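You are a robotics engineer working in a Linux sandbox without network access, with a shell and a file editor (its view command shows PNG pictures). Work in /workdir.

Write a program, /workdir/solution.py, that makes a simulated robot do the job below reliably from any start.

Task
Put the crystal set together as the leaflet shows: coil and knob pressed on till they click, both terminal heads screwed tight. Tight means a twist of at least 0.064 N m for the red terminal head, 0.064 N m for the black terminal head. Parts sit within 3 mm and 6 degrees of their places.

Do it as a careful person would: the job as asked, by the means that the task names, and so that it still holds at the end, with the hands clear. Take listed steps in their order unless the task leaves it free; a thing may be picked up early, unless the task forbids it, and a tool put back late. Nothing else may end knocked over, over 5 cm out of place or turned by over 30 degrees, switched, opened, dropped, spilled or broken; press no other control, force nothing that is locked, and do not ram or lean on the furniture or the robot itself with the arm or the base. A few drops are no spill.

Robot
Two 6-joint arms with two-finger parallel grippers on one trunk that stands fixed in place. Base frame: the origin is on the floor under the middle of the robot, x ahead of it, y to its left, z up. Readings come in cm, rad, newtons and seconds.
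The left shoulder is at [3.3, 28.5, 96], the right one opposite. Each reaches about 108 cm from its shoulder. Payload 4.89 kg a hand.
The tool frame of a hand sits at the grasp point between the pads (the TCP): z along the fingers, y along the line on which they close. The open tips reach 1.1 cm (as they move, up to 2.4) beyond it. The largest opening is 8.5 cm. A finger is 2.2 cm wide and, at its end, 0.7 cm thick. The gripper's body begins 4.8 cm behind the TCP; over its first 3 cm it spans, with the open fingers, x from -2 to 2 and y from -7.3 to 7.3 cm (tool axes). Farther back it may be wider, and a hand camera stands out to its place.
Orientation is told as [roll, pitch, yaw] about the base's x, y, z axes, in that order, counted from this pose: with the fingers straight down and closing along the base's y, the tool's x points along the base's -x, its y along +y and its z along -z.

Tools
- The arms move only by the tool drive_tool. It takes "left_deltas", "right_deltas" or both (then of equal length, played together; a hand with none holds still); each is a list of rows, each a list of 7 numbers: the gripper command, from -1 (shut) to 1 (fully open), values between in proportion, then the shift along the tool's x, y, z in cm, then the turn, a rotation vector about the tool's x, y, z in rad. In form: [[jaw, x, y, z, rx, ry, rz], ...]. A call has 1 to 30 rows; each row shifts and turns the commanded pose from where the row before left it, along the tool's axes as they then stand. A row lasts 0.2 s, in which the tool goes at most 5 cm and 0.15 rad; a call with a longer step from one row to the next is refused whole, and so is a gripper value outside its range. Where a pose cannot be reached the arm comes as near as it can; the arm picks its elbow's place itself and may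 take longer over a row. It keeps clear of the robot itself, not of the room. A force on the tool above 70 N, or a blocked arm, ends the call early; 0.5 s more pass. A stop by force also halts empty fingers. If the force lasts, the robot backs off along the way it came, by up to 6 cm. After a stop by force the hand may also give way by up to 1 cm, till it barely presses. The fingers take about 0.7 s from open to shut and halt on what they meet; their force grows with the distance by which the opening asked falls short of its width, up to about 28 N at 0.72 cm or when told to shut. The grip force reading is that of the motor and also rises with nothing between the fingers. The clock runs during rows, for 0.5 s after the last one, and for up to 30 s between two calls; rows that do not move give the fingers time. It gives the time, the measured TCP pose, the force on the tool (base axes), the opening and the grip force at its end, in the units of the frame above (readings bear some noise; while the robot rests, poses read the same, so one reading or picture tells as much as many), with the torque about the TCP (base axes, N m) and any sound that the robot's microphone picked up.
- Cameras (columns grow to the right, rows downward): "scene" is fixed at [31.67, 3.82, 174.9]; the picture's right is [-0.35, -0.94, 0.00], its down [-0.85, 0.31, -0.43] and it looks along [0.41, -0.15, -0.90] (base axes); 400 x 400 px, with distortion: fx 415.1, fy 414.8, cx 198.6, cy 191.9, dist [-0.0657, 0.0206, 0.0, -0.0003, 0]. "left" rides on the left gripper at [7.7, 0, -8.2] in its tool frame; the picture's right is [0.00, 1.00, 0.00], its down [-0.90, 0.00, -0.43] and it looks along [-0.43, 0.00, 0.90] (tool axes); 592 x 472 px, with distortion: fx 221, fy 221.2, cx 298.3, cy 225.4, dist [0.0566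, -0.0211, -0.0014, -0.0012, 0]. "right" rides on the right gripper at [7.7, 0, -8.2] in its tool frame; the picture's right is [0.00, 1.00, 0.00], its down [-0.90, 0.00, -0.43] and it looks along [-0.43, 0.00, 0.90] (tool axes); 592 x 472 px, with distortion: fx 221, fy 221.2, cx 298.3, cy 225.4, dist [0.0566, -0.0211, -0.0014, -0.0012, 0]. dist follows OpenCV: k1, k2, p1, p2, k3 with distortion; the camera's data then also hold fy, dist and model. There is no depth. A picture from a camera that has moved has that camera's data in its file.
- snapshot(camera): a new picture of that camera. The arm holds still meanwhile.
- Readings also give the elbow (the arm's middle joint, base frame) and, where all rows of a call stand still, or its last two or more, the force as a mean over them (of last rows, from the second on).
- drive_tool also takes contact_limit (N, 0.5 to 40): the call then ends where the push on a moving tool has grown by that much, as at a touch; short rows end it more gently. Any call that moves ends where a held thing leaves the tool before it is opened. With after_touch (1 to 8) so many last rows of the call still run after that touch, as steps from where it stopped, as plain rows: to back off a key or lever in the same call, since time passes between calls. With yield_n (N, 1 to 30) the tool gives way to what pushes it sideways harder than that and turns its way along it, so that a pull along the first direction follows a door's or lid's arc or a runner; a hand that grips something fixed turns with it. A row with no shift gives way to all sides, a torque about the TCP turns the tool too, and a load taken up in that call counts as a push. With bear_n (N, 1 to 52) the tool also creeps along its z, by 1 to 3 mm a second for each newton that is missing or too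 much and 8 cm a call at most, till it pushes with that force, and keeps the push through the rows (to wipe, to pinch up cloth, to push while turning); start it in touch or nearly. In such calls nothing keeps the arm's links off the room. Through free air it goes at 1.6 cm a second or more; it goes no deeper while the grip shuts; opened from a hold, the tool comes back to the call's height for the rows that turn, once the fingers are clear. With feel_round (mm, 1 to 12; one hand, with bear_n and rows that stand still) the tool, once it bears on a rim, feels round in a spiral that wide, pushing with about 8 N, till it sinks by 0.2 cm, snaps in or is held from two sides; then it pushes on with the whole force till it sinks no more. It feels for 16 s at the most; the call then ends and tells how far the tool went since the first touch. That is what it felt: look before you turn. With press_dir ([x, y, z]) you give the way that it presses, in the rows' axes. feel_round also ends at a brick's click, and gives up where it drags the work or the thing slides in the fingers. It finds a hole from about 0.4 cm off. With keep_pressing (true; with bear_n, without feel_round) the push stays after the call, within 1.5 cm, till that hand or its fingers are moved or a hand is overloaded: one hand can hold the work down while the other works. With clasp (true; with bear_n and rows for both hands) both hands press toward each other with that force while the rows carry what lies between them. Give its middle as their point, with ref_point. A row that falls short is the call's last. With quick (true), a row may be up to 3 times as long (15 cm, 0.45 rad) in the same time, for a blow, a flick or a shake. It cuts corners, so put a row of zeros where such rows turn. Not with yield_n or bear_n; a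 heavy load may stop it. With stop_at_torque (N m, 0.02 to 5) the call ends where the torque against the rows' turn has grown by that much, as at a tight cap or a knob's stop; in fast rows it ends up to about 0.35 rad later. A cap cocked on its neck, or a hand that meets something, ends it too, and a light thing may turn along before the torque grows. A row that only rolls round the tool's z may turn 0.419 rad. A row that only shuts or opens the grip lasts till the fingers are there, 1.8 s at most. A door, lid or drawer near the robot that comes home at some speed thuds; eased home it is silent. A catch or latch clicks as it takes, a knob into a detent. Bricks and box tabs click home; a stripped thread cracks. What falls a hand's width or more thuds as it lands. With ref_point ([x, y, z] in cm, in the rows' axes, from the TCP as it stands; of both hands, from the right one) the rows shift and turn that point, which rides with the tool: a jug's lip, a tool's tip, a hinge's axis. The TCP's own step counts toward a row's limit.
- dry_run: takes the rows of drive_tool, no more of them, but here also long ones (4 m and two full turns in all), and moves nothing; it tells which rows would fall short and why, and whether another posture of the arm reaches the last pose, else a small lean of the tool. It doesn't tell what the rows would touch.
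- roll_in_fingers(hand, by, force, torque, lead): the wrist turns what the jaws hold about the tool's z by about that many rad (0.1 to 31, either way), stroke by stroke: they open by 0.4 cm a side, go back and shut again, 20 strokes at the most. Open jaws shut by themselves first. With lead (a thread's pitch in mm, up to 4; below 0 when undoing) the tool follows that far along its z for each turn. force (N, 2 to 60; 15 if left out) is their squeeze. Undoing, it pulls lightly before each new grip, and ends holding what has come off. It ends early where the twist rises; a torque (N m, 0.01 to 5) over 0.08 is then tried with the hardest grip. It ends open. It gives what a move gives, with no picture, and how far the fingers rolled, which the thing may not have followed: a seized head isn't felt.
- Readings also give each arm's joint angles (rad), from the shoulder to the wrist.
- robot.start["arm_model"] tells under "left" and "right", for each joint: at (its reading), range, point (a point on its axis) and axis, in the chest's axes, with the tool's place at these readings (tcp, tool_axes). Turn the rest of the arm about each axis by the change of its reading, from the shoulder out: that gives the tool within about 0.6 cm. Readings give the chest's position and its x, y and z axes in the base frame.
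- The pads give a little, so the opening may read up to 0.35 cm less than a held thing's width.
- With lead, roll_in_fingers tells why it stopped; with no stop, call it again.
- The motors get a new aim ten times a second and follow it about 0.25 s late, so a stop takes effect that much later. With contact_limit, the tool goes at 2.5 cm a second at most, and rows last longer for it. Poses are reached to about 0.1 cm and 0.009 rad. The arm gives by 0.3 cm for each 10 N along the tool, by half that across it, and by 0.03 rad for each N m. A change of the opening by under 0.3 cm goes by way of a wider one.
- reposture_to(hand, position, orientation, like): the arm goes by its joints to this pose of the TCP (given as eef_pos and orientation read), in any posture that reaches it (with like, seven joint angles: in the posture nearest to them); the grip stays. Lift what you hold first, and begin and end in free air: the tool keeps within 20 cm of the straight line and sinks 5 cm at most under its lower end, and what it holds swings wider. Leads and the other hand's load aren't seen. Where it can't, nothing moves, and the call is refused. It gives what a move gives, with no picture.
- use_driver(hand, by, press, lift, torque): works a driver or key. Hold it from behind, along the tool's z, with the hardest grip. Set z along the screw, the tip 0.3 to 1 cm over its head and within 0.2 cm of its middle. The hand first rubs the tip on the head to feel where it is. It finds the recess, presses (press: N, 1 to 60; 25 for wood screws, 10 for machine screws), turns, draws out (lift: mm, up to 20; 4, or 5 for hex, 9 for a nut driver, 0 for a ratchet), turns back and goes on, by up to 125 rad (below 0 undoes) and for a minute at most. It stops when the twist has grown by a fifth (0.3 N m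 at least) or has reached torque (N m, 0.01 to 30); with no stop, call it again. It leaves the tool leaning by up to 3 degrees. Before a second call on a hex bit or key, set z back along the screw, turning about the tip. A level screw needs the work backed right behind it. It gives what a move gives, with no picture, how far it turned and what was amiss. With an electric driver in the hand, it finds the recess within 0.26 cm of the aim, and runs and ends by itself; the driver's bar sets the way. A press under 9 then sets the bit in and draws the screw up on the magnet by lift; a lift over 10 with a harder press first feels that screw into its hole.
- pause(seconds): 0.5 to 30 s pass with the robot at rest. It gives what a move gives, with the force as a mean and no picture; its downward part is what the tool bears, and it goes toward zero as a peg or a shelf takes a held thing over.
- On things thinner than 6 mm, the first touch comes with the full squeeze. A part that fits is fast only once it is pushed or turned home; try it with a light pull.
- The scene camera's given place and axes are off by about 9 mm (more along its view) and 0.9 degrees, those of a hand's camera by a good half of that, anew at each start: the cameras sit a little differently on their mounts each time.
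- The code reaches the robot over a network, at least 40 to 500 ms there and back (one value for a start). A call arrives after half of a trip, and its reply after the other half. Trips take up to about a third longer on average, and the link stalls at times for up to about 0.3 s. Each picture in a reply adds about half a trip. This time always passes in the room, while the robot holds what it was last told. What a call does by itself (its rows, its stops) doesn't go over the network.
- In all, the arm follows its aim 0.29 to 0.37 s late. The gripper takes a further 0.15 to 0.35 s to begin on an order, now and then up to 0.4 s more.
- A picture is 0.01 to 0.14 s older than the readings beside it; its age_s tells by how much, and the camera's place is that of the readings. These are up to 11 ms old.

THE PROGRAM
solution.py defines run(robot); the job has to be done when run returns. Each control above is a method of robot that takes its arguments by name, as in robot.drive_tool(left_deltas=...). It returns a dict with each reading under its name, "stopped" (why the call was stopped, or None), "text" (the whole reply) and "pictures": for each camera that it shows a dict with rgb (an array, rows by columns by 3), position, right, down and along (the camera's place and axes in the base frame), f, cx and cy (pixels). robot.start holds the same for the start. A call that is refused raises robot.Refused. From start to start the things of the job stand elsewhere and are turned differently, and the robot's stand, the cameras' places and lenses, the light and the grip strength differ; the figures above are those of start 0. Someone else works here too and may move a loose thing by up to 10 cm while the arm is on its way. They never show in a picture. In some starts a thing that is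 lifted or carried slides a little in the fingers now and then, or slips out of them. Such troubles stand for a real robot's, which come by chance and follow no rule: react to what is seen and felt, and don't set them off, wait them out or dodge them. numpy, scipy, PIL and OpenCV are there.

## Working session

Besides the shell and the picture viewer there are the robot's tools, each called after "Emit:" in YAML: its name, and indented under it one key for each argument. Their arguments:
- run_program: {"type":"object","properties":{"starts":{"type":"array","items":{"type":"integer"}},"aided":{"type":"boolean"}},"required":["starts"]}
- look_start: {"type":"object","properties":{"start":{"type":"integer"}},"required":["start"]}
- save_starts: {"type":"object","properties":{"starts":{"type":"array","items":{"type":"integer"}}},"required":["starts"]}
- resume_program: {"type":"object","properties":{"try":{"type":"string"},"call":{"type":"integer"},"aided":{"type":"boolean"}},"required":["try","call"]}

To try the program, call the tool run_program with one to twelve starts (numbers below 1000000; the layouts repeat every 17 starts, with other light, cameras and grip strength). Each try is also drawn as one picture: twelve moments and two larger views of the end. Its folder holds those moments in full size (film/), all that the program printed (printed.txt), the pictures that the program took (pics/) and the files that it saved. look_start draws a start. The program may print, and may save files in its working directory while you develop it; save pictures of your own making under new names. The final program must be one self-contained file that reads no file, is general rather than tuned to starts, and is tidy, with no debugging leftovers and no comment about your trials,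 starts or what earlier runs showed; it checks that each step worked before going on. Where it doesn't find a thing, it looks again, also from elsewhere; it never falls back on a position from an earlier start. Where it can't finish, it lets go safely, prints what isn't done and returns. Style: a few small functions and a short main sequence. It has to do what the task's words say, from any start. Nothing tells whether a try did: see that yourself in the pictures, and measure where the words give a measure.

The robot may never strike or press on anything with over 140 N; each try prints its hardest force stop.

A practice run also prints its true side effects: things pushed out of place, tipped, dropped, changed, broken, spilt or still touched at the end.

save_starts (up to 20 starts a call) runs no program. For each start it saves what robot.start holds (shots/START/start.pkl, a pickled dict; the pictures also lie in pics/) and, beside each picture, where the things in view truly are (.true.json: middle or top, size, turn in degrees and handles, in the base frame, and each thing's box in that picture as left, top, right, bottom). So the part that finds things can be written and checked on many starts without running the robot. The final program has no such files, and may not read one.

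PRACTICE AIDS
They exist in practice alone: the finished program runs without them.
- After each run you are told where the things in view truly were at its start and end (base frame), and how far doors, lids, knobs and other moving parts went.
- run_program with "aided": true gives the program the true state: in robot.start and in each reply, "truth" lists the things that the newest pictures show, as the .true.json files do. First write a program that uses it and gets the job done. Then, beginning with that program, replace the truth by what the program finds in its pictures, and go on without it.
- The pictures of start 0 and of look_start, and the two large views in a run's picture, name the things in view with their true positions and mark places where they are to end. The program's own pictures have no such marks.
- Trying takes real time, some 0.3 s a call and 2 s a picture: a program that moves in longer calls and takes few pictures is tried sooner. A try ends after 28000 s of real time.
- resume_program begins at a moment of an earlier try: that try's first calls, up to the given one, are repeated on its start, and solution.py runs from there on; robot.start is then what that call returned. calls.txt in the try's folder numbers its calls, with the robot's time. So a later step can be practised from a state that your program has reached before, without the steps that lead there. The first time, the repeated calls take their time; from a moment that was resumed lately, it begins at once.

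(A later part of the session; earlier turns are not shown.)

```bash
cd /workdir; ls; ls my; wc -l my/*.py; cat my/build.sh; cat my/motion.py
```

```text
my
pics
runs
shots
solution.py
start0
ba0.py
ba1.py
build.sh
cal.pkl
cal8.npy
cal8b.npy
cam.py
cell.py
data.py
dev.py
e1.py
e2.py
e3.py
e4.py
e5.py
e6.py
e7.py
e8.py
edges.py
epilogue.py
find.py
job.py
kit.py
leaf.png
lg
lib0.py
m1.py
mock.py
mont.py
motion.py
plan.py
reach.py
room.py
scenes.png
t2.py
t3.py
t4.py
t5.py
t_plan.py
t_survey.py
truth.py
v.png
v2.png
vis0.py
    15 my/ba0.py
    57 my/ba1.py
    93 my/cam.py
   194 my/cell.py
    29 my/data.py
    15 my/dev.py
    18 my/e1.py
    26 my/e2.py
    32 my/e3.py
    39 my/e4.py
    17 my/e5.py
    94 my/e6.py
    69 my/e7.py
    42 my/e8.py
   117 my/edges.py
    82 my/epilogue.py
   168 my/find.py
   214 my/job.py
    52 my/kit.py
    51 my/lib0.py
    24 my/m1.py
    46 my/mock.py
    16 my/mont.py
   206 my/motion.py
   101 my/plan.py
    32 my/reach.py
    91 my/room.py
    25 my/t2.py
     8 my/t3.py
    10 my/t4.py
     9 my/t5.py
    25 my/t_plan.py
    11 my/t_survey.py
     7 my/truth.py
    23 my/vis0.py
  2058 total
#!/bin/sh
cd /workdir/my
cat motion.py cam.py edges.py kit.py find.py room.py plan.py cell.py job.py > ../solution.py
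[ "$1" = dev ] && cat epilogue.py >> ../solution.py
python3 -m py_compile ../solution.py; rm -rf ../__pycache__; wc -l ../solution.py
"""Puts the crystal set together in the leaflet's order. Lengths are in cm, angles in rad."""
import copy
import math
import re
from collections import namedtuple
from dataclasses import dataclass
from functools import lru_cache
from itertools import product
from operator import itemgetter

import cv2
import numpy as np
from scipy import ndimage
from scipy.spatial.transform import Rotation

UP = np.array([0.0, 0.0, 1.0])
FINGERS_DOWN = np.diag([-1.0, 1.0, -1.0])


class Trouble(Exception):
    """A step did not work out."""


# ---------------------------------------------------------------- poses

def turn(axis, angle):
    """Rotation matrix about the x, y or z axis."""
    c, s = math.cos(angle), math.sin(angle)
    return np.array({"x": [[1, 0, 0], [0, c, -s], [0, s, c]], "y": [[c, 0, s], [0, 1, 0], [-s, 0, c]],
                     "z": [[c, -s, 0], [s, c, 0], [0, 0, 1]]}[axis], float)


def spin(vector):
    return Rotation.from_rotvec(vector).as_matrix()


def unit(v):
    return v / np.maximum(np.linalg.norm(v, axis=-1, keepdims=True), 1e-9)


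def wrap(angle):
    return (angle + np.pi) % (2 * np.pi) - np.pi


def tool_axes(yaw, lean=0.0, roll=0.0):
    """Tool orientation; a positive lean points the fingers along the yaw and lowers the camera."""
    return turn("z", yaw) @ turn("y", -lean) @ turn("x", roll) @ FINGERS_DOWN


def tool_angles(R):
    """Yaw, lean and roll of a tool orientation."""
    M = R @ FINGERS_DOWN
    return np.array([math.atan2(M[1, 0], M[0, 0]), math.asin(np.clip(M[2, 0], -1, 1)), math.atan2(M[2, 1], M[2, 2])])


class Pose:
    """A rigid frame: origin p and axes R (columns)."""

    def __init__(self, p, R=np.eye(3)):
        self.p, self.R = np.array(p, float), R

    def __matmul__(self, other):
        return Pose(self.p + self.R @ other.p, self.R @ other.R)

    def inverse(self):
        return Pose(-self.R.T @ self.p, self.R.T)

    def apply(self, points):
        return np.asarray(points, float) @ self.R.T + self.p

    def shifted(self, by):
        return Pose(self.p + by, self.R)

    def turned(self, angle):
        """The pose turned about its own z axis."""
        return Pose(self.p, self.R @ turn("z", angle))

    def step_to(self, other):
        """Shift and rotation vector to another pose, in this pose's axes."""
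        return np.r_[self.R.T @ (other.p - self.p), Rotation.from_matrix(self.R.T @ other.R).as_rotvec()]

    def stepped(self, step):
        return self @ Pose(step[:3], spin(step[3:]))

    @property
    def tilt(self):
        return math.acos(np.clip(self.R[2, 2], -1, 1))

    @property
    def yaw(self):
        return math.atan2(self.R[1, 0], self.R[0, 0])


# ---------------------------------------------------------------- the arms

SHOULDER = {"left": np.array([6.0, 42.0, 96.0]), "right": np.array([6.0, -42.0, 96.0])}
ARM_OFFSET = {"left": 13.4, "right": -13.4}
TOOL_LENGTH, WRIST_LINK, LONGEST_ARM, SHORTEST_ARM, WRIST_RANGE = 24.2, 10.0, 81.0, 24.0, 2.9
FULL_GAP = 8.5


Posture = namedtuple("Posture", "length wrist_angle sideways housings")


def posture(side, tool):
    """How the arm stands for a tool pose: stretch, angle of the last joint, sideways lean and the wrist's housings."""
    x, y, z = tool.R.T
    wrist = tool.p - TOOL_LENGTH * z - SHOULDER[side]
    heading = math.atan2(wrist[1], wrist[0]) + math.asin(ARM_OFFSET[side] / max(math.hypot(*wrist[:2]), 14.0))
    normal = np.array([-math.sin(heading), math.cos(heading), 0.0])
    link = np.array([-z[2] * normal[1], z[2] * normal[0], z[0] * normal[1] - z[1] * normal[0]])
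    link /= math.sqrt(link @ link) + 1e-9
    arm = wrist + ARM_OFFSET[side] * normal - WRIST_LINK * link
    housings = SHOULDER[side] + np.array([wrist, wrist - WRIST_LINK * link, arm])
    return Posture(math.sqrt(arm @ arm), math.atan2(-link @ y, -link @ x), abs(z @ normal), housings)


def reaches(side, tool):
    arm = posture(side, tool)
    return SHORTEST_ARM < arm.length < LONGEST_ARM and abs(arm.wrist_angle) < WRIST_RANGE and arm.sideways < 0.85


def within_reach(side, tool):
    """The same pose, drawn toward the shoulder as far as the arm's length asks."""
    inward = unit((SHOULDER[side] - tool.p) * [1, 1, 0])
    for _ in range(4):
        excess = posture(side, tool).length - LONGEST_ARM
        if excess < 0.1:
            break
        tool = tool.shifted(inward * excess)
    return tool


def line(start, end, step=4.5):
    """Evenly spaced poses that lead straight from start to end."""
    move = start.step_to(end)
    count = max(1, math.ceil(np.linalg.norm(move[:3]) / step), math.ceil(np.linalg.norm(move[3:]) / 0.14))
    return [start.stepped(move * (i + 1) / count) for i in range(count)]


def sweep(side, start, end, step=4.0):
    """Like line, but the wrist turns the way round that its joint allows and all stays within reach."""
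    first = tool_angles(start.R)
    change = tool_angles(end.R) - first
    wrist_turn = posture(side, end).wrist_angle - posture(side, start).wrist_angle
    change[0] = wrist_turn + wrap(change[0] - wrist_turn)
    count = max(1, math.ceil(np.linalg.norm(end.p - start.p) / step), math.ceil(np.linalg.norm(change) / 0.13))
    shares = np.arange(1, count + 1) / count
    poses = [within_reach(side, Pose(start.p + (end.p - start.p) * s, tool_axes(*(first + change * s)))) for s in shares]
    return [pose for a, b in zip([start] + poses, poses) for pose in line(a, b, step + 0.5)]


class Arm:
    """One arm with its gripper. It keeps track of the commanded pose, from which all rows count."""

    def __init__(self, robot, side):
        self.robot, self.side, self.reply = robot, side, robot.start
        self.aim, self.gap_asked, self.agreeing, self.clicks = self.tool, FULL_GAP, 1, 0

    def read(self, name):
        return self.reply[f"{self.side}_{name}"]

    @property
    def tool(self):
        roll, pitch, yaw = self.read("orientation")
        return Pose(self.read("eef_pos"), tool_axes(yaw, -pitch, roll))

    @property
    def gap(self):
        return self.read("finger_gap")

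    def drive(self, poses, gap=None, touching=False, **options):
        """Plays one row for each pose. Returns whether the robot stopped early."""
        self.gap_asked = self.gap_asked if gap is None else gap
        jaw = float(np.clip(2 * self.gap_asked / FULL_GAP - 1, -1, 1))
        steps = [a.step_to(b) for a, b in zip([self.aim] + poses, poses)]
        rows = [[jaw] + [round(float(v), 5) + 0.0 for v in step] for step in steps]
        for first in range(0, len(rows), 30):
            self.reply = self.robot.drive_tool(**{f"{self.side}_deltas": rows[first:first + 30]}, **options)
            self.clicks += len(re.findall("snap|click", " ".join(re.findall("heard:.*", self.reply["text"]))))
            if self.reply["stopped"]:
                break
        self.aim = poses[-1]
        if self.reply["stopped"] or "bear_n" in options:
            self.aim, self.agreeing = self.tool, 0
        elif not touching:
            miss = self.aim.step_to(self.tool)
            self.agreeing = 1 if np.linalg.norm(miss[:3]) > 0.15 else min(self.agreeing + 1, 3)
            self.aim = self.tool if np.linalg.norm(miss[3:]) > 0.015 else self.aim.stepped(miss * [1, 1, 1, 0, 0, 0] / self.agreeing)
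        return bool(self.reply["stopped"])

    def go(self, goal, step=4.5, still=0, **options):
        return self.drive(line(self.aim, goal, step) + [goal] * still, **options)

    def set_gap(self, gap):
        self.drive([self.aim], gap=gap, touching=True)

    def rise(self, height):
        self.go(within_reach(self.side, self.aim.shifted(UP * height)), step=1.0)

    def press(self, force, rows=8, **options):
        self.drive([self.aim] * rows, bear_n=force, press_dir=(self.aim.R.T @ -UP).tolist(), **options)

    def twist(self, point):
        """The torque on the hand about the vertical through a point, in N m."""
        return self.read("wrist_torque")[2] + np.cross(self.tool.p - point, self.read("force"))[2] / 100
```

```bash
cd /workdir; cat my/kit.py my/cam.py my/edges.py
```

```text
# ---------------------------------------------------------------- the kit

TABLE_Z, BOARD_Z, PANEL_Z = 74.0, 75.1, 79.6
BOARD_HALF, BASE_HALF = np.array([28.0, 16.5]), np.array([9.5, 6.8])
SEAT, RED_POST, BLACK_POST, SHAFT, SOCKET = (-5.2, 1.8), (-6.8, -4.4), (6.8, -4.4), (0.8, -2.8), (3.78, 3.8)
BOARD = Shape(marks=[rectangle(*BOARD_HALF, BOARD_Z)])
BASE = Shape(marks=[
    rectangle(*BASE_HALF, 79.15), rectangle(8.9, 6.2, PANEL_Z), rectangle(1.77, 0.98, 81.4, *SOCKET),
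    ring(1.9, 79.9, *SEAT), ring(1.14, 80.6, *SEAT), ring(0.82, 80.6, *SEAT),
    ring(1.1, 80.0, *RED_POST), ring(1.1, 80.0, *BLACK_POST), ring(0.62, 80.27, *SHAFT),
    ring(0.23, 81.4, SOCKET[0] - 0.95, SOCKET[1]), ring(0.23, 81.4, SOCKET[0] + 0.95, SOCKET[1])])


@dataclass(eq=False)
class Part:
    """A loose part. Its frame has its origin at the foot and z pointing to the top."""
    name: str
    shape: Shape
    height: float
    rim: tuple              # radius and height of the circle by which it is sought
    colour: object          # test for its colour inside that circle
    width: float            # between the fingers
    band: tuple             # the heights between which it may be held
    home: tuple             # its foot's place on the base when it is put on
    depth: float            # how far it slides into its seat
    click_force: float = 0  # the push that makes it click
    holder: tuple = ()      # its foot's place on the board, if it needs a holder to stand


HEAD_SHAPE = Shape([(0.92, 0), (0.92, 1.42), (0.72, 1.63)], [ring(0.3, 0)])
COIL_SHAPE = Shape([(2.98, -0.68), (2.98, 0.68)], [ring(1.68, -0.68), ring(1.68, 0.68)],
                   frame=Pose([0, 0, 5.82], turn("x", np.pi / 2)))
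CAP_SHAPE = Shape([(0.05, 0), (0.05, 1.1), (1.2, 1.1), (1.2, 1.8), (1.6, 1.8), (1.6, 2.55), (0.65, 2.7), (0.65, 4.15)])
RED_HEAD = Part("red terminal head", HEAD_SHAPE, 1.6, (0.9, 1.4), tint(-20, 18, (0.25, 1)),
                1.87, (0, 1.42), (*RED_POST, 80.9), 0.6)
BLACK_HEAD = Part("black terminal head", HEAD_SHAPE, 1.6, (0.9, 1.4), tint(0, 360, (0, 0.4), (0, 0.45)),
                  1.87, (0, 1.42), (*BLACK_POST, 80.9), 0.6)
KNOB = Part("knob", Shape([(2.6, 0), (2.6, 0.15), (1.5, 0.47), (1.5, 1.9)]), 2.0, (2.6, 0.15),
            tint(25, 80, (0.03, 0.6), (0.3, 1)), 3.0, (0.47, 1.9), (*SHAFT, 80.3), 1.0, click_force=14)
CUP = Part("crystal cup", Shape([(0.68, 0), (0.68, 2.0), (0.39, 2.05), (0.1, 2.35)]), 2.35, (0.68, 2.0),
           tint(0, 360, (0, 0.35)), 1.4, (0, 2.0), (*SEAT, 79.7), 0.9)
TUBE = Part("glass tube", Shape([(1.55, 0), (1.55, 4.03)], [ring(1.3, 4.03)], glass=True), 4.0, (1.55, 4.03),
            tint(20, 230, (0, 0.7), (0.15, 1)), 3.09, (0, 4.0), (*SEAT, 79.9), 0.7)
CAP = Part("whisker cap", CAP_SHAPE, 4.2, (1.6, 2.5), tint(20, 60, (0.4, 1)),
           1.3, (2.7, 4.15), (*SEAT, 82.1), 0.7, holder=(-17.5, 4.1, 75.9))
COIL = Part("coil", COIL_SHAPE, 8.8, (2.98, 0.0), tint(85, 140, (0.35, 1)),
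            1.37, (7.5, 8.8), (*SOCKET, 79.9), 1.5, click_force=22, holder=(17.5, 5.15, 75.4))
HEADS = (RED_HEAD, BLACK_HEAD)
LEAFLET_ORDER = (RED_HEAD, BLACK_HEAD, KNOB, CUP, TUBE, CAP, COIL)
THREAD_LENGTH = 0.5


# ---------------------------------------------------------------- pictures

HAND_CAMERA = Pose([7.7, 0.0, -8.2], turn("y", -0.444) @ turn("z", np.pi / 2))


def tip_length(gap):
    """How far the finger tips reach beyond the TCP."""
    return math.sqrt(5.7 ** 2 - (gap / 2 - 0.6) ** 2) - 3.27


class View:
    """A picture with its camera. All views of a camera share one correction of how it is mounted."""

    def __init__(self, picture, mount, gap=None):
        self.image = cv2.GaussianBlur(picture["rgb"].astype(np.float32), (0, 0), 0.5)
        axes = np.array([picture["right"], picture["down"], picture["along"]]).T
        self.given = Pose(picture["position"], Rotation.from_matrix(axes).as_matrix())
        self.focus = np.array([picture["f"], picture.get("fy", picture["f"])])
        self.middle = np.array([picture["cx"], picture["cy"]])
        self.distortion = picture.get("dist", np.zeros(5))
        self.mount, self.gap = mount, gap

    @property
    def camera(self):
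        return self.given.stepped(self.mount)

    @property
    def tool(self):
        return self.given @ HAND_CAMERA.inverse()

    def in_tool_frame(self):
        view = copy.copy(self)
        view.given = HAND_CAMERA
        return view

    def project(self, points):
        """Pixels of points in the base frame; those far outside the view get pixels outside the picture."""
        q = self.camera.inverse().apply(points)
        x, y = np.moveaxis(np.clip(q[..., :2] / np.maximum(q[..., 2:], 1e-3), -1.5, 1.5), -1, 0)
        k1, k2, p1, p2, k3 = self.distortion
        r2 = x * x + y * y
        gain = np.where(q[..., 2] > 0, 1 + r2 * (k1 + r2 * (k2 + r2 * k3)), 1e3)
        bent = [x * gain + 2 * p1 * x * y + p2 * (r2 + 2 * x * x), y * gain + p1 * (r2 + 2 * y * y) + 2 * p2 * x * y]
        return np.stack(bent, -1) * self.focus + self.middle

    def shows(self, pixels):
        """Which pixels lie in the picture and not on the hand's own fingers."""
        column, row = pixels[..., 0], pixels[..., 1]
        height, width = self.image.shape[:2]
        inside = (column > 2) & (column < width - 3) & (row > 2) & (row < height - 3)
        if self.gap is None:
            return inside
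        tip, half = tip_length(self.gap), self.gap / 2
        corners = [[1.1, -half, tip], [1.1, half, tip], [-1.1, -half, tip], [-1.1, half, tip]]
        near_left, near_right, far_left, far_right = self.project(self.tool.apply(corners))
        between = (column > far_left[0] + 3) & (column < far_right[0] - 3) & (row < 390)
        return inside & (between | (row < min(near_left[1], near_right[1]) - 4))

    def colours(self, pixels):
        flat = pixels.reshape(-1, pixels.shape[-2], 2).astype(np.float32)
        return cv2.remap(self.image, flat, None, cv2.INTER_LINEAR).reshape(*pixels.shape[:-1], 3)


def grid(xs, ys, z):
    x, y = np.meshgrid(xs, ys)
    return np.stack([x, y, np.full_like(x, z, float)], -1)


def hsv(colours):
    """Hue in degrees, saturation and value from 0 to 1."""
    flat = (np.asarray(colours, np.float32) / 255).reshape(1, -1, 3)
    return np.moveaxis(cv2.cvtColor(flat, cv2.COLOR_RGB2HSV).reshape(np.shape(colours)), -1, 0)


def tint(hue_from, hue_to, saturations=(0, 1), values=(0, 1)):
    """A test for colours within these ranges of hue, saturation and value."""
    def test(colours):
        hue, saturation, value = hsv(colours)
        return (((hue - hue_from) % 360 <= hue_to - hue_from) & (saturation >= saturations[0])
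                & (saturation <= saturations[1]) & (value >= values[0]) & (value <= values[1]))
    return test


def mean_over(views, points, measure):
    """The mean of measure(colours) at each point, over the views that show it."""
    total, count = 0.0, 0.0
    for view in views:
        pixels = view.project(points)
        seen = view.shows(pixels)
        total, count = total + seen * measure(view.colours(pixels)), count + seen
    return total / np.maximum(count, 1)


# ---------------------------------------------------------------- fitting shapes to pictures

def ring(radius, z, x=0.0, y=0.0):
    """Points on a level circle, each followed by the circle's direction there."""
    angle = np.linspace(0, 2 * np.pi, int(np.clip(radius * 24, 10, 48)), endpoint=False)
    c, s = np.cos(angle), np.sin(angle)
    return np.c_[x + radius * c, y + radius * s, z + 0 * c, -s, c, 0 * c]


def segment(start, end):
    start, end = np.array(start, float), np.array(end, float)
    count = int(np.clip(np.linalg.norm(end - start) * 4, 1, 24))
    shares = 0.04 + 0.92 * (np.arange(count)[:, None] + 0.5) / count
    return np.c_[start + shares * (end - start), np.tile(unit(end - start), (count, 1))]


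def rectangle(half_x, half_y, z, x=0.0, y=0.0):
    corners = [(x + i * half_x, y + j * half_y, z) for i, j in ((-1, -1), (1, -1), (1, 1), (-1, 1))]
    return np.vstack([segment(a, b) for a, b in zip(corners, corners[1:] + corners[:1])])


class Shape:
    """A solid of revolution, given as (radius, height) corners of its side, and further edges on it."""

    def __init__(self, side=(), marks=(), glass=False, frame=Pose([0, 0, 0])):
        self.side, self.glass, self.frame = np.reshape(side, (-1, 2)), glass, frame
        rims = [ring(radius, z) for radius, z in self.side if radius > 0.2]
        self.sharp = np.vstack(rims + list(marks))

    def hides(self, points, eye):
        """Which points have the solid between them and the eye."""
        if self.glass or not len(self.side):
            return np.zeros(len(points), bool)
        points, eye = self.frame.inverse().apply(points), self.frame.inverse().apply(eye)
        rays = points[:, None] + unit(eye - points)[:, None] * np.geomspace(0.12, 12, 28)[:, None]
        radius = np.interp(rays[..., 2], self.side[:, 1], self.side[:, 0], left=0, right=0)
        return (np.hypot(rays[..., 0], rays[..., 1]) < radius - 0.004).any(1)

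    def edges(self, eye):
        """The edges and outlines that show from the eye."""
        edges = [self.sharp]
        x, y, _ = self.frame.inverse().apply(eye)
        for (r0, z0), (r1, z1) in zip(self.side, self.side[1:]):
            if r0 == r1 and 0.2 < r0 < 0.5 * math.hypot(x, y):
                for angle in math.atan2(y, x) + np.array([-1, 1]) * math.acos(r0 / math.hypot(x, y)):
                    spot = r0 * math.cos(angle), r0 * math.sin(angle)
                    edges.append(segment((*spot, z0), (*spot, z1)))
        edges = np.vstack(edges)
        points, directions = self.frame.apply(edges[:, :3]), edges[:, 3:] @ self.frame.R.T
        seen = ~self.hides(points, eye)
        return points[seen], directions[seen]


def match_edges(view, shape, pose, window, cover=()):
    """Looks across each visible edge of the shape for the likeliest edge in the picture, up to window pixels away."""
    eye = view.camera.p
    points, directions = shape.edges(pose.inverse().apply(eye))
    points, directions = pose.apply(points), directions @ pose.R.T
    seen = view.shows(view.project(points))
    for other, place in cover:
        seen &= ~other.hides(place.inverse().apply(points), place.inverse().apply(eye))
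    points, directions = points[seen], directions[seen]
    if not len(points):
        return points, points, np.zeros(0), np.zeros(0)
    pixels, ahead, *nudged = view.project(points + 0.01 * np.array([0 * points, directions, *(0 * points + np.eye(3)[:, None])]))
    along = unit(ahead - pixels)
    across = along[:, ::-1] * [1, -1]
    steps = np.arange(-window - 1, window + 1.01, 0.5)
    samples = pixels[:, None] + steps[:, None] * across[:, None]
    before, after = view.colours(samples - 0.6 * along[:, None]), view.colours(samples + 0.6 * along[:, None])
    profile = np.log(before + after + 60)
    slope = np.linalg.norm(profile[:, 2:] - profile[:, :-2], axis=2)
    sideways = np.linalg.norm(np.log((after + 30) / (before + 30)), axis=2)[:, 2:-2] / 1.2
    left, here, right = slope[:, :-2], slope[:, 1:-1], slope[:, 2:]
    strengths = (here - sideways).clip(0) * (here >= left) * (here >= right)
    offsets = steps[2:-2] + 0.25 * (left - right) / np.minimum(left - 2 * here + right, -1e-6)
    best = np.arange(len(points)), np.argmax(np.sqrt(strengths) * np.exp(-(steps[2:-2] / window) ** 2), 1)
    gradients = 100 * ((np.array(nudged) - pixels) * across).sum(2).T
    return points, gradients, offsets[best].clip(-window, window), strengths[best]


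def fit(shape, pose, views, freedom, windows, cover=(), mount_freedom=0.0):
    """Moves the pose until the shape's edges lie on those in the views.

    freedom tells how far it may be expected to shift along and turn about x, y and z of the base frame,
    mount_freedom the same for the mount of the one camera that took the views.
    """
    scale = np.r_[freedom, mount_freedom * np.array([1, 1, 1, 0.02, 0.02, 0.02])]
    moved = np.zeros(12)
    for window in windows:
        rows, misses, weights = [], [], []
        for view in views:
            points, gradients, offsets, strengths = match_edges(view, shape, pose, window, cover)
            camera = view.camera
            rows.append(np.c_[gradients, np.cross(points - pose.p, gradients),
                              -gradients @ view.given.R, -np.cross(points - camera.p, gradients) @ camera.R] * scale)
            misses.append(offsets)
            weights.append(strengths ** 2 / (strengths ** 2 + 0.04 ** 2))
        rows, misses, weights = np.vstack(rows), np.concatenate(misses), np.concatenate(weights)
        step = np.zeros(12)
        for _ in range(4):
            trust = weights / (1 + ((misses - rows @ step) / (0.25 * window)) ** 2) / window ** 2
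            step = np.linalg.solve(rows.T * trust @ rows + np.eye(12), rows.T @ (trust * misses) - moved)
        moved += step
        step *= scale
        pose = Pose(pose.p + step[:3], spin(step[3:6]) @ pose.R)
        views[0].mount += step[6:]
    return pose


def support(shape, pose, views, cover=()):
    """How well the views bear out the shape's edges, from 0 to 1."""
    _, _, offsets, strengths = map(np.concatenate, zip(*(match_edges(view, shape, pose, 1.5, cover) for view in views)))
    borne = strengths ** 2 / (strengths ** 2 + 0.03 ** 2) * np.exp(-(offsets / 0.9) ** 2)
    return borne.sum() / max(len(borne), 25)
```

```bash
cd /workdir; cat my/find.py my/room.py
```

```text
# ---------------------------------------------------------------- finding things

SLIDING = np.array([1.0, 1.0, 0.0, 0.0, 0.0, 0.1])
LOOSE = np.array([0.5, 0.5, 0.3, 0.3, 0.3, 0.3])
CELL = 0.15


def best_overlay(evidence, points, template, yaws):
    """The most evidence that a template (a function of its own x and y) gathers, and its frame there."""
    reach = np.arange(-35, 36) * np.linalg.norm(points[0, 1] - points[0, 0])
    options = []
    for yaw in yaws:
        local = grid(reach, reach, 0) @ turn("z", yaw)
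        kernel = template(local[..., 0], local[..., 1]).astype(np.float32)
        match = cv2.filter2D(evidence.astype(np.float32), -1, kernel, borderType=cv2.BORDER_CONSTANT)
        options.append((match.max(), Pose(points.reshape(-1, 3)[match.argmax()] * [1, 1, 0], turn("z", yaw))))
    return max(options, key=itemgetter(0))


def find_board(views):
    """The teal board's frame, with y pointing away from the robot; None if too little of it shows."""
    points = grid(np.arange(10.0, 130.0), np.arange(-90.0, 90.0), BOARD_Z)
    teal = mean_over(views, points, tint(135, 192, (0.25, 1), (0.12, 1))) > 0.25
    area, board = best_overlay(teal, points, lambda x, y: (abs(x) < BOARD_HALF[0]) & (abs(y) < BOARD_HALF[1]),
                               np.arange(0, np.pi, 0.035))
    if area < 0.45 * 4 * BOARD_HALF.prod():
        return None
    return board if board.R[:, 1] @ board.p > 0 else board.turned(np.pi)


def base_template(x, y):
    """Where the base shows wood, brass or red (above 0), and where not."""
    rim = np.maximum(abs(x) - BASE_HALF[0], abs(y) - BASE_HALF[1]) + 0.2
    spots = (np.hypot(x - SEAT[0], y - SEAT[1]) < 2) | (np.hypot(x - RED_POST[0], y - RED_POST[1]) < 1.3)
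    return np.where((abs(rim) < 0.6) | spots, 1.0, -0.3 * (rim < 2))


def find_base(views, board):
    """A rough frame for the base; None if it does not show."""
    points = grid(np.arange(-42, 42, 0.4), np.arange(-42, 42, 0.4), PANEL_Z) + board.p
    warm = (beyond(board, BOARD_HALF, points) < 4) * mean_over(views, points, tint(-20, 60, (0.4, 1), (0.15, 1)))
    score, base = best_overlay(warm, points, base_template, np.arange(0, 2 * np.pi, 0.06))
    return base if score > 40 else None


def fit_base(rough, views, cover, mount_freedom):
    """The base's pose and the mount of the views' camera that agree best with them, and how well."""
    mount, options = views[0].mount.copy(), []
    for shift, turned in product(around(1.0), (0.0, -0.08, 0.08)):
        guess = rough.shifted(shift).turned(turned)
        base = fit(BASE, guess, views, SLIDING, (14, 10, 8, 6, 4, 3, 2, 1.5, 1.5), cover, mount_freedom)
        options.append((support(BASE, base, views, cover), base, views[0].mount.copy()))
        views[0].mount[:] = mount
    return max(options, key=itemgetter(0))


def around(distance):
    return distance * np.array([[0, 0, 0], [1, 0, 0], [0, 1, 0], [-1, 0, 0], [0, -1, 0]])


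def beyond(frame, half, points):
    """How far points lie outside a rectangle, seen from above."""
    return (abs(frame.inverse().apply(points)[..., :2]) - half).max(-1)


def roundness(picture, radius):
    """For each cell of a picture from above: how much of a circle round it is an edge."""
    picture = np.log(picture + 30)
    dx, dy = (cv2.Sobel(picture, cv2.CV_32F, *order) / 8 for order in ((1, 0), (0, 1)))
    xx, xy, yy = (dx * dx).sum(2), (dx * dy).sum(2), (dy * dy).sum(2)
    total = 0.0
    for angle in np.arange(8) * np.pi / 8:
        energy = ((xx - yy) * math.cos(2 * angle) + 2 * xy * math.sin(2 * angle)).clip(0)
        edge = cv2.dilate(energy / (energy + 0.04 ** 2), np.ones((2, 2)))
        shift = np.round(radius / CELL * np.array([math.sin(angle), math.cos(angle)])).astype(int)
        total = total + np.roll(edge, shift, (0, 1)) + np.roll(edge, -shift, (0, 1))
    return total / 16


def likely_spots(part, views, board, base):
    """The places on and round the board that look most like the part, best first, each with its likeness."""
    points = board.apply(grid(np.arange(-33, 33, CELL), np.arange(-25, 21, CELL), 0))
    on_base, on_board = beyond(base, BASE_HALF, points) < 0, beyond(board, BOARD_HALF, points) < 0
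    radius, height = part.rim[0], part.rim[1] + part.shape.frame.p[2]

    def likeness(picture):
        share = cv2.blur(part.colour(picture).astype(np.float32), (int(1.4 * radius / CELL),) * 2)
        return 2 * share if part is COIL else share * roundness(picture, radius)

    on_top = part.holder[2] if part.holder else BOARD_Z
    floors = ((on_top, on_board & ~on_base), (TABLE_Z, ~on_board & ~on_base), (PANEL_Z, 0.5 * on_base))
    heat = sum(region * mean_over(views, points + UP * (floor + height), likeness) for floor, region in floors)
    heat = cv2.GaussianBlur(heat, (0, 0), 1)
    peaks = np.flatnonzero(heat == ndimage.maximum_filter(heat, 15))
    peaks = peaks[np.argsort(-heat.flat[peaks])][:12]
    return list(zip(points.reshape(-1, 3)[peaks], heat.flat[peaks]))


def body(part):
    """Points on the outside of a part, in its own frame."""
    return np.vstack([part.shape.frame.apply(part.shape.sharp[:, :3]), [0, 0, 0]])


def middle(part, pose):
    return pose.apply([0, 0, part.shape.frame.p[2] or part.height / 2])


def resting(part, spot, floor, R=np.eye(3)):
    """The part with these axes, its middle over the spot and its lowest point on the floor."""
    pose = Pose([0, 0, 0], R)
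    return Pose([*(spot - middle(part, pose))[:2], floor - pose.apply(body(part))[:, 2].min()], R)


def colour_share(part, pose, views):
    radius, height = part.rim
    return mean_over(views, (pose @ part.shape.frame).apply(ring(0.75 * radius, 0.9 * height)[:, :3]), part.colour).mean()


def shows_bore(pose, views):
    """Whether the upper face of a standing terminal head has the dark bore in its middle."""
    brightness = [mean_over(views, pose.apply(ring(radius, 1.6)[:, :3]), lambda colours: colours.max(-1)).mean()
                  for radius in (0.1, 0.55)]
    return brightness[0] < 0.72 * brightness[1]


def best_fit(part, guesses, views, freedom, cover):
    """Fits each guessed pose, then the best ones more finely, then poses next to the very best."""
    def ranked(poses, windows):
        fits = [fit(part.shape, pose, views, freedom, windows, cover) for pose in poses]
        return sorted(((support(part.shape, pose, views, cover), pose) for pose in fits), key=itemgetter(0), reverse=True)

    fine = (3, 2, 2, 1.5, 1.5)
    _, best = ranked([pose for _, pose in ranked(guesses, (7, 5, 3))[:4]], fine)[0]
    return ranked([best.shifted(shift) for shift in around(0.4)], (4, *fine))[0]


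def standing_pose(part, near, floors, views, cover):
    """Score and pose of the part if it stands upright, or upside down, near this frame."""
    yaws = np.arange(12) * np.pi / 12 if part is COIL else [0.0]
    shifts = [[0, 0, 0], [0, 1.2, 0], [0, -1.2, 0]] if part is COIL else [[0, 0, 0]]
    guesses = [resting(part, near.p, floor, near.turned(yaw).R) @ Pose(shift)
               for floor, yaw, shift in product(floors, yaws, shifts)]
    score, pose = best_fit(part, guesses, views, SLIDING, cover)
    if part in HEADS and shows_bore(pose, views):
        return best_fit(part, [resting(part, pose.p, pose.p[2], turn("x", np.pi))], views, SLIDING, cover)
    return score, pose


def fallen_pose(part, last, floors, views, cover):
    """Score and pose of the part if it leans or lies near its last known pose."""
    guesses = [last] if abs(last.tilt - np.pi / 2) < 0.01 else [
        resting(part, middle(part, last), floor, turn("z", yaw) @ turn("x", tilt))
        for floor, tilt, yaw in product(floors, (0.3, 0.75, 1.2, np.pi / 2), np.arange(12) * np.pi / 6)]
    score, pose = best_fit(part, guesses, views, LOOSE, cover)
    if part is COIL:
        return score, pose
    level = turn("z", math.atan2(pose.R[0, 2], -pose.R[1, 2]))
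    if abs(pose.tilt - np.pi / 2) > 0.2 or part is CAP:
        return score, Pose(pose.p, level @ turn("x", pose.tilt))
    lying = [resting(part, middle(part, pose), floor, level @ turn("x", np.pi / 2)) for floor in floors]
    return score, min(lying, key=lambda one: abs(one.p[2] - pose.p[2]))


def nearest_views(views, point, count=4):
    """The views that show the point, or else those nearest to it."""
    return sorted(views, key=lambda view: (not view.shows(view.project(point)), np.linalg.norm(view.camera.p - point)))[:count]


# ---------------------------------------------------------------- keeping clear

Block = namedtuple("Block", "x y yaw half_x half_y top radius")


def block(frame, x, y, half_x, half_y, top, radius=0.0):
    """An upright box with rounded corners that reaches down to the floor."""
    return Block(*frame.apply([x, y, 0])[:2], frame.yaw, half_x, half_y, top, radius)


def surroundings(board):
    """Table, board and holders, and room left for whatever stands behind the board and at its ends."""
    blocks = [block(board, 0, 0, 90, 90, TABLE_Z), block(board, 0, 0, *BOARD_HALF, BOARD_Z),
              block(board, *CAP.holder[:2], 0, 0, 77.7, 1.9), block(board, *COIL.holder[:2], 3.0, 1.3, 77.0)]
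    blocks += [block(board, 0, y + 30, 90, 30, top) for y, top in ((18.5, 80), (22, 87), (26, 94), (30, 101))]
    return blocks + [block(board, x, 10, 30, 33, top) for x, top in ((-59.7, 79.5), (-66, 90), (59.2, 79))]


def base_blocks(base):
    studs = ((SEAT, 79.9, 1.9), (SEAT, 80.6, 1.15), (SHAFT, 81.3, 0.6), (RED_POST, 80.0, 1.1), (RED_POST, 81.5, 0.3),
             (BLACK_POST, 80.0, 1.1), (BLACK_POST, 81.5, 0.3))
    return [block(base, 0, 0, *BASE_HALF, PANEL_Z), block(base, *SOCKET, 1.8, 1.0, 81.4),
            *(block(base, *spot, 0, 0, top, radius) for spot, top, radius in studs)]


def part_block(part, pose):
    frame = Pose(middle(part, pose) * [1, 1, 0], turn("z", pose.yaw))
    half_x, half_y, top = abs((frame.inverse() @ pose).apply(body(part))).max(0)
    radius = min(half_x, half_y) if pose.tilt < 0.1 else 0.0
    return block(frame, 0, 0, half_x - radius, half_y - radius, top, radius)


def distances(points, blocks):
    """Distance of each point (rows) from each block (columns)."""
    x, y, yaw, half_x, half_y, top, radius = np.transpose(blocks)
    dx, dy, dz = points[:, :1] - x, points[:, 1:2] - y, points[:, 2:] - top
    u = abs(dx * np.cos(yaw) + dy * np.sin(yaw)) - half_x
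    v = abs(dy * np.cos(yaw) - dx * np.sin(yaw)) - half_y
    beside = np.hypot(u.clip(0), v.clip(0)) + np.maximum(u, v).clip(None, 0) - radius
    return np.hypot(beside.clip(0), dz.clip(0)) + np.maximum(beside, dz).clip(None, 0)


@lru_cache
def hand_shape(gap):
    """Points on the gripper and its camera in tool axes, each with the room that it must keep."""
    tip, half = tip_length(gap), gap / 2
    points = [(x, half + y, tip - z, 0.05) for x in (-1.1, 0, 1.1) for y, z in ((0, 0), (0.7, 0), (1.35, 0.7), (0, 2), (1.35, 2))]
    points += [(x, y, z, 0.4) for x in (-1.4, 1.4) for y, z in ((half + 1.4, tip - 3.8), (half + 3.3, tip - 4.2))]
    points += [(x, y, z, 0.5) for x in (-2, 2) for y, z in ((0, -4.8), (3, -4.8), (7.4, -6.5), (7.4, -9))]
    points += [(x, y, z, 0.8) for y in (0, 2) for x, z in ((6.7, -8.9), (8.6, -8.1), (10.2, -10.8), (-3.2, -8), (-5.6, -8))]
    points += [(0, 0, z, 4.7) for z in (-12, -16, -20)]
    points = np.array(points)
    return np.vstack([points, points * [1, -1, 1, 1]])


def clearances(side, tool, gap, blocks, load=()):
    """The room that hand, wrist and load (points in tool axes) have to spare at each block."""
    shape = hand_shape(gap)
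    points = np.vstack([tool.apply(np.vstack([shape[:, :3], *load])), posture(side, tool).housings])
    margins = np.r_[shape[:, 3], np.zeros(len(load)), 7, 7, 7]
    return (distances(points, blocks) - margins[:, None]).min(0)


def route(side, start, goal, gap, blocks, load=()):
    """Poses that lead up, across and down, no higher than needed."""
    for level in np.arange(min(start.p[2], goal.p[2], 111), 112, 1.5):
        ends = [within_reach(side, pose.shifted(UP * max(level - pose.p[2], 0))) for pose in (start, goal)]
        across = sweep(side, *ends, step=1.5)
        if all(clearances(side, pose, gap, blocks, load).min() > 1.5 for pose in [ends[0]] + across):
            break
    legs = zip([start] + ends, ends + [goal])
    return [pose for a, b in legs if np.abs(a.step_to(b)).max() > 1e-4 for pose in sweep(side, a, b)] + [goal]


def viewpoint(side, target, yaw, slant, distance, gap, blocks):
    """A tool pose from which the hand's camera sees the target, from near that yaw, lean and distance."""
    options = []
    for turned, lean in product(np.arange(-3, 3.1, 0.3), np.arange(-0.45, 0.65, 0.15)):
        R = tool_axes(yaw + turned, lean)
        wanted = Pose(target - R @ (HAND_CAMERA.p + distance * unit(np.array([-0.3, 0, 1]))), R)
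        tool = within_reach(side, wanted)
        if abs(posture(side, tool).wrist_angle) < WRIST_RANGE and clearances(side, tool, gap, blocks).min() > 1.5:
            sight = target + np.arange(3.0, 14)[:, None] * unit(tool.apply(HAND_CAMERA.p) - target)
            hidden = distances(sight, blocks).min() < 1.2
            cost = abs(turned) + 1.5 * abs(lean - slant) + 0.2 * np.linalg.norm(tool.p - wanted.p) + 1.5 * hidden
            options.append((cost, tool))
    if not options:
        raise Trouble("there is no room to look")
    return min(options, key=itemgetter(0))[1]
```

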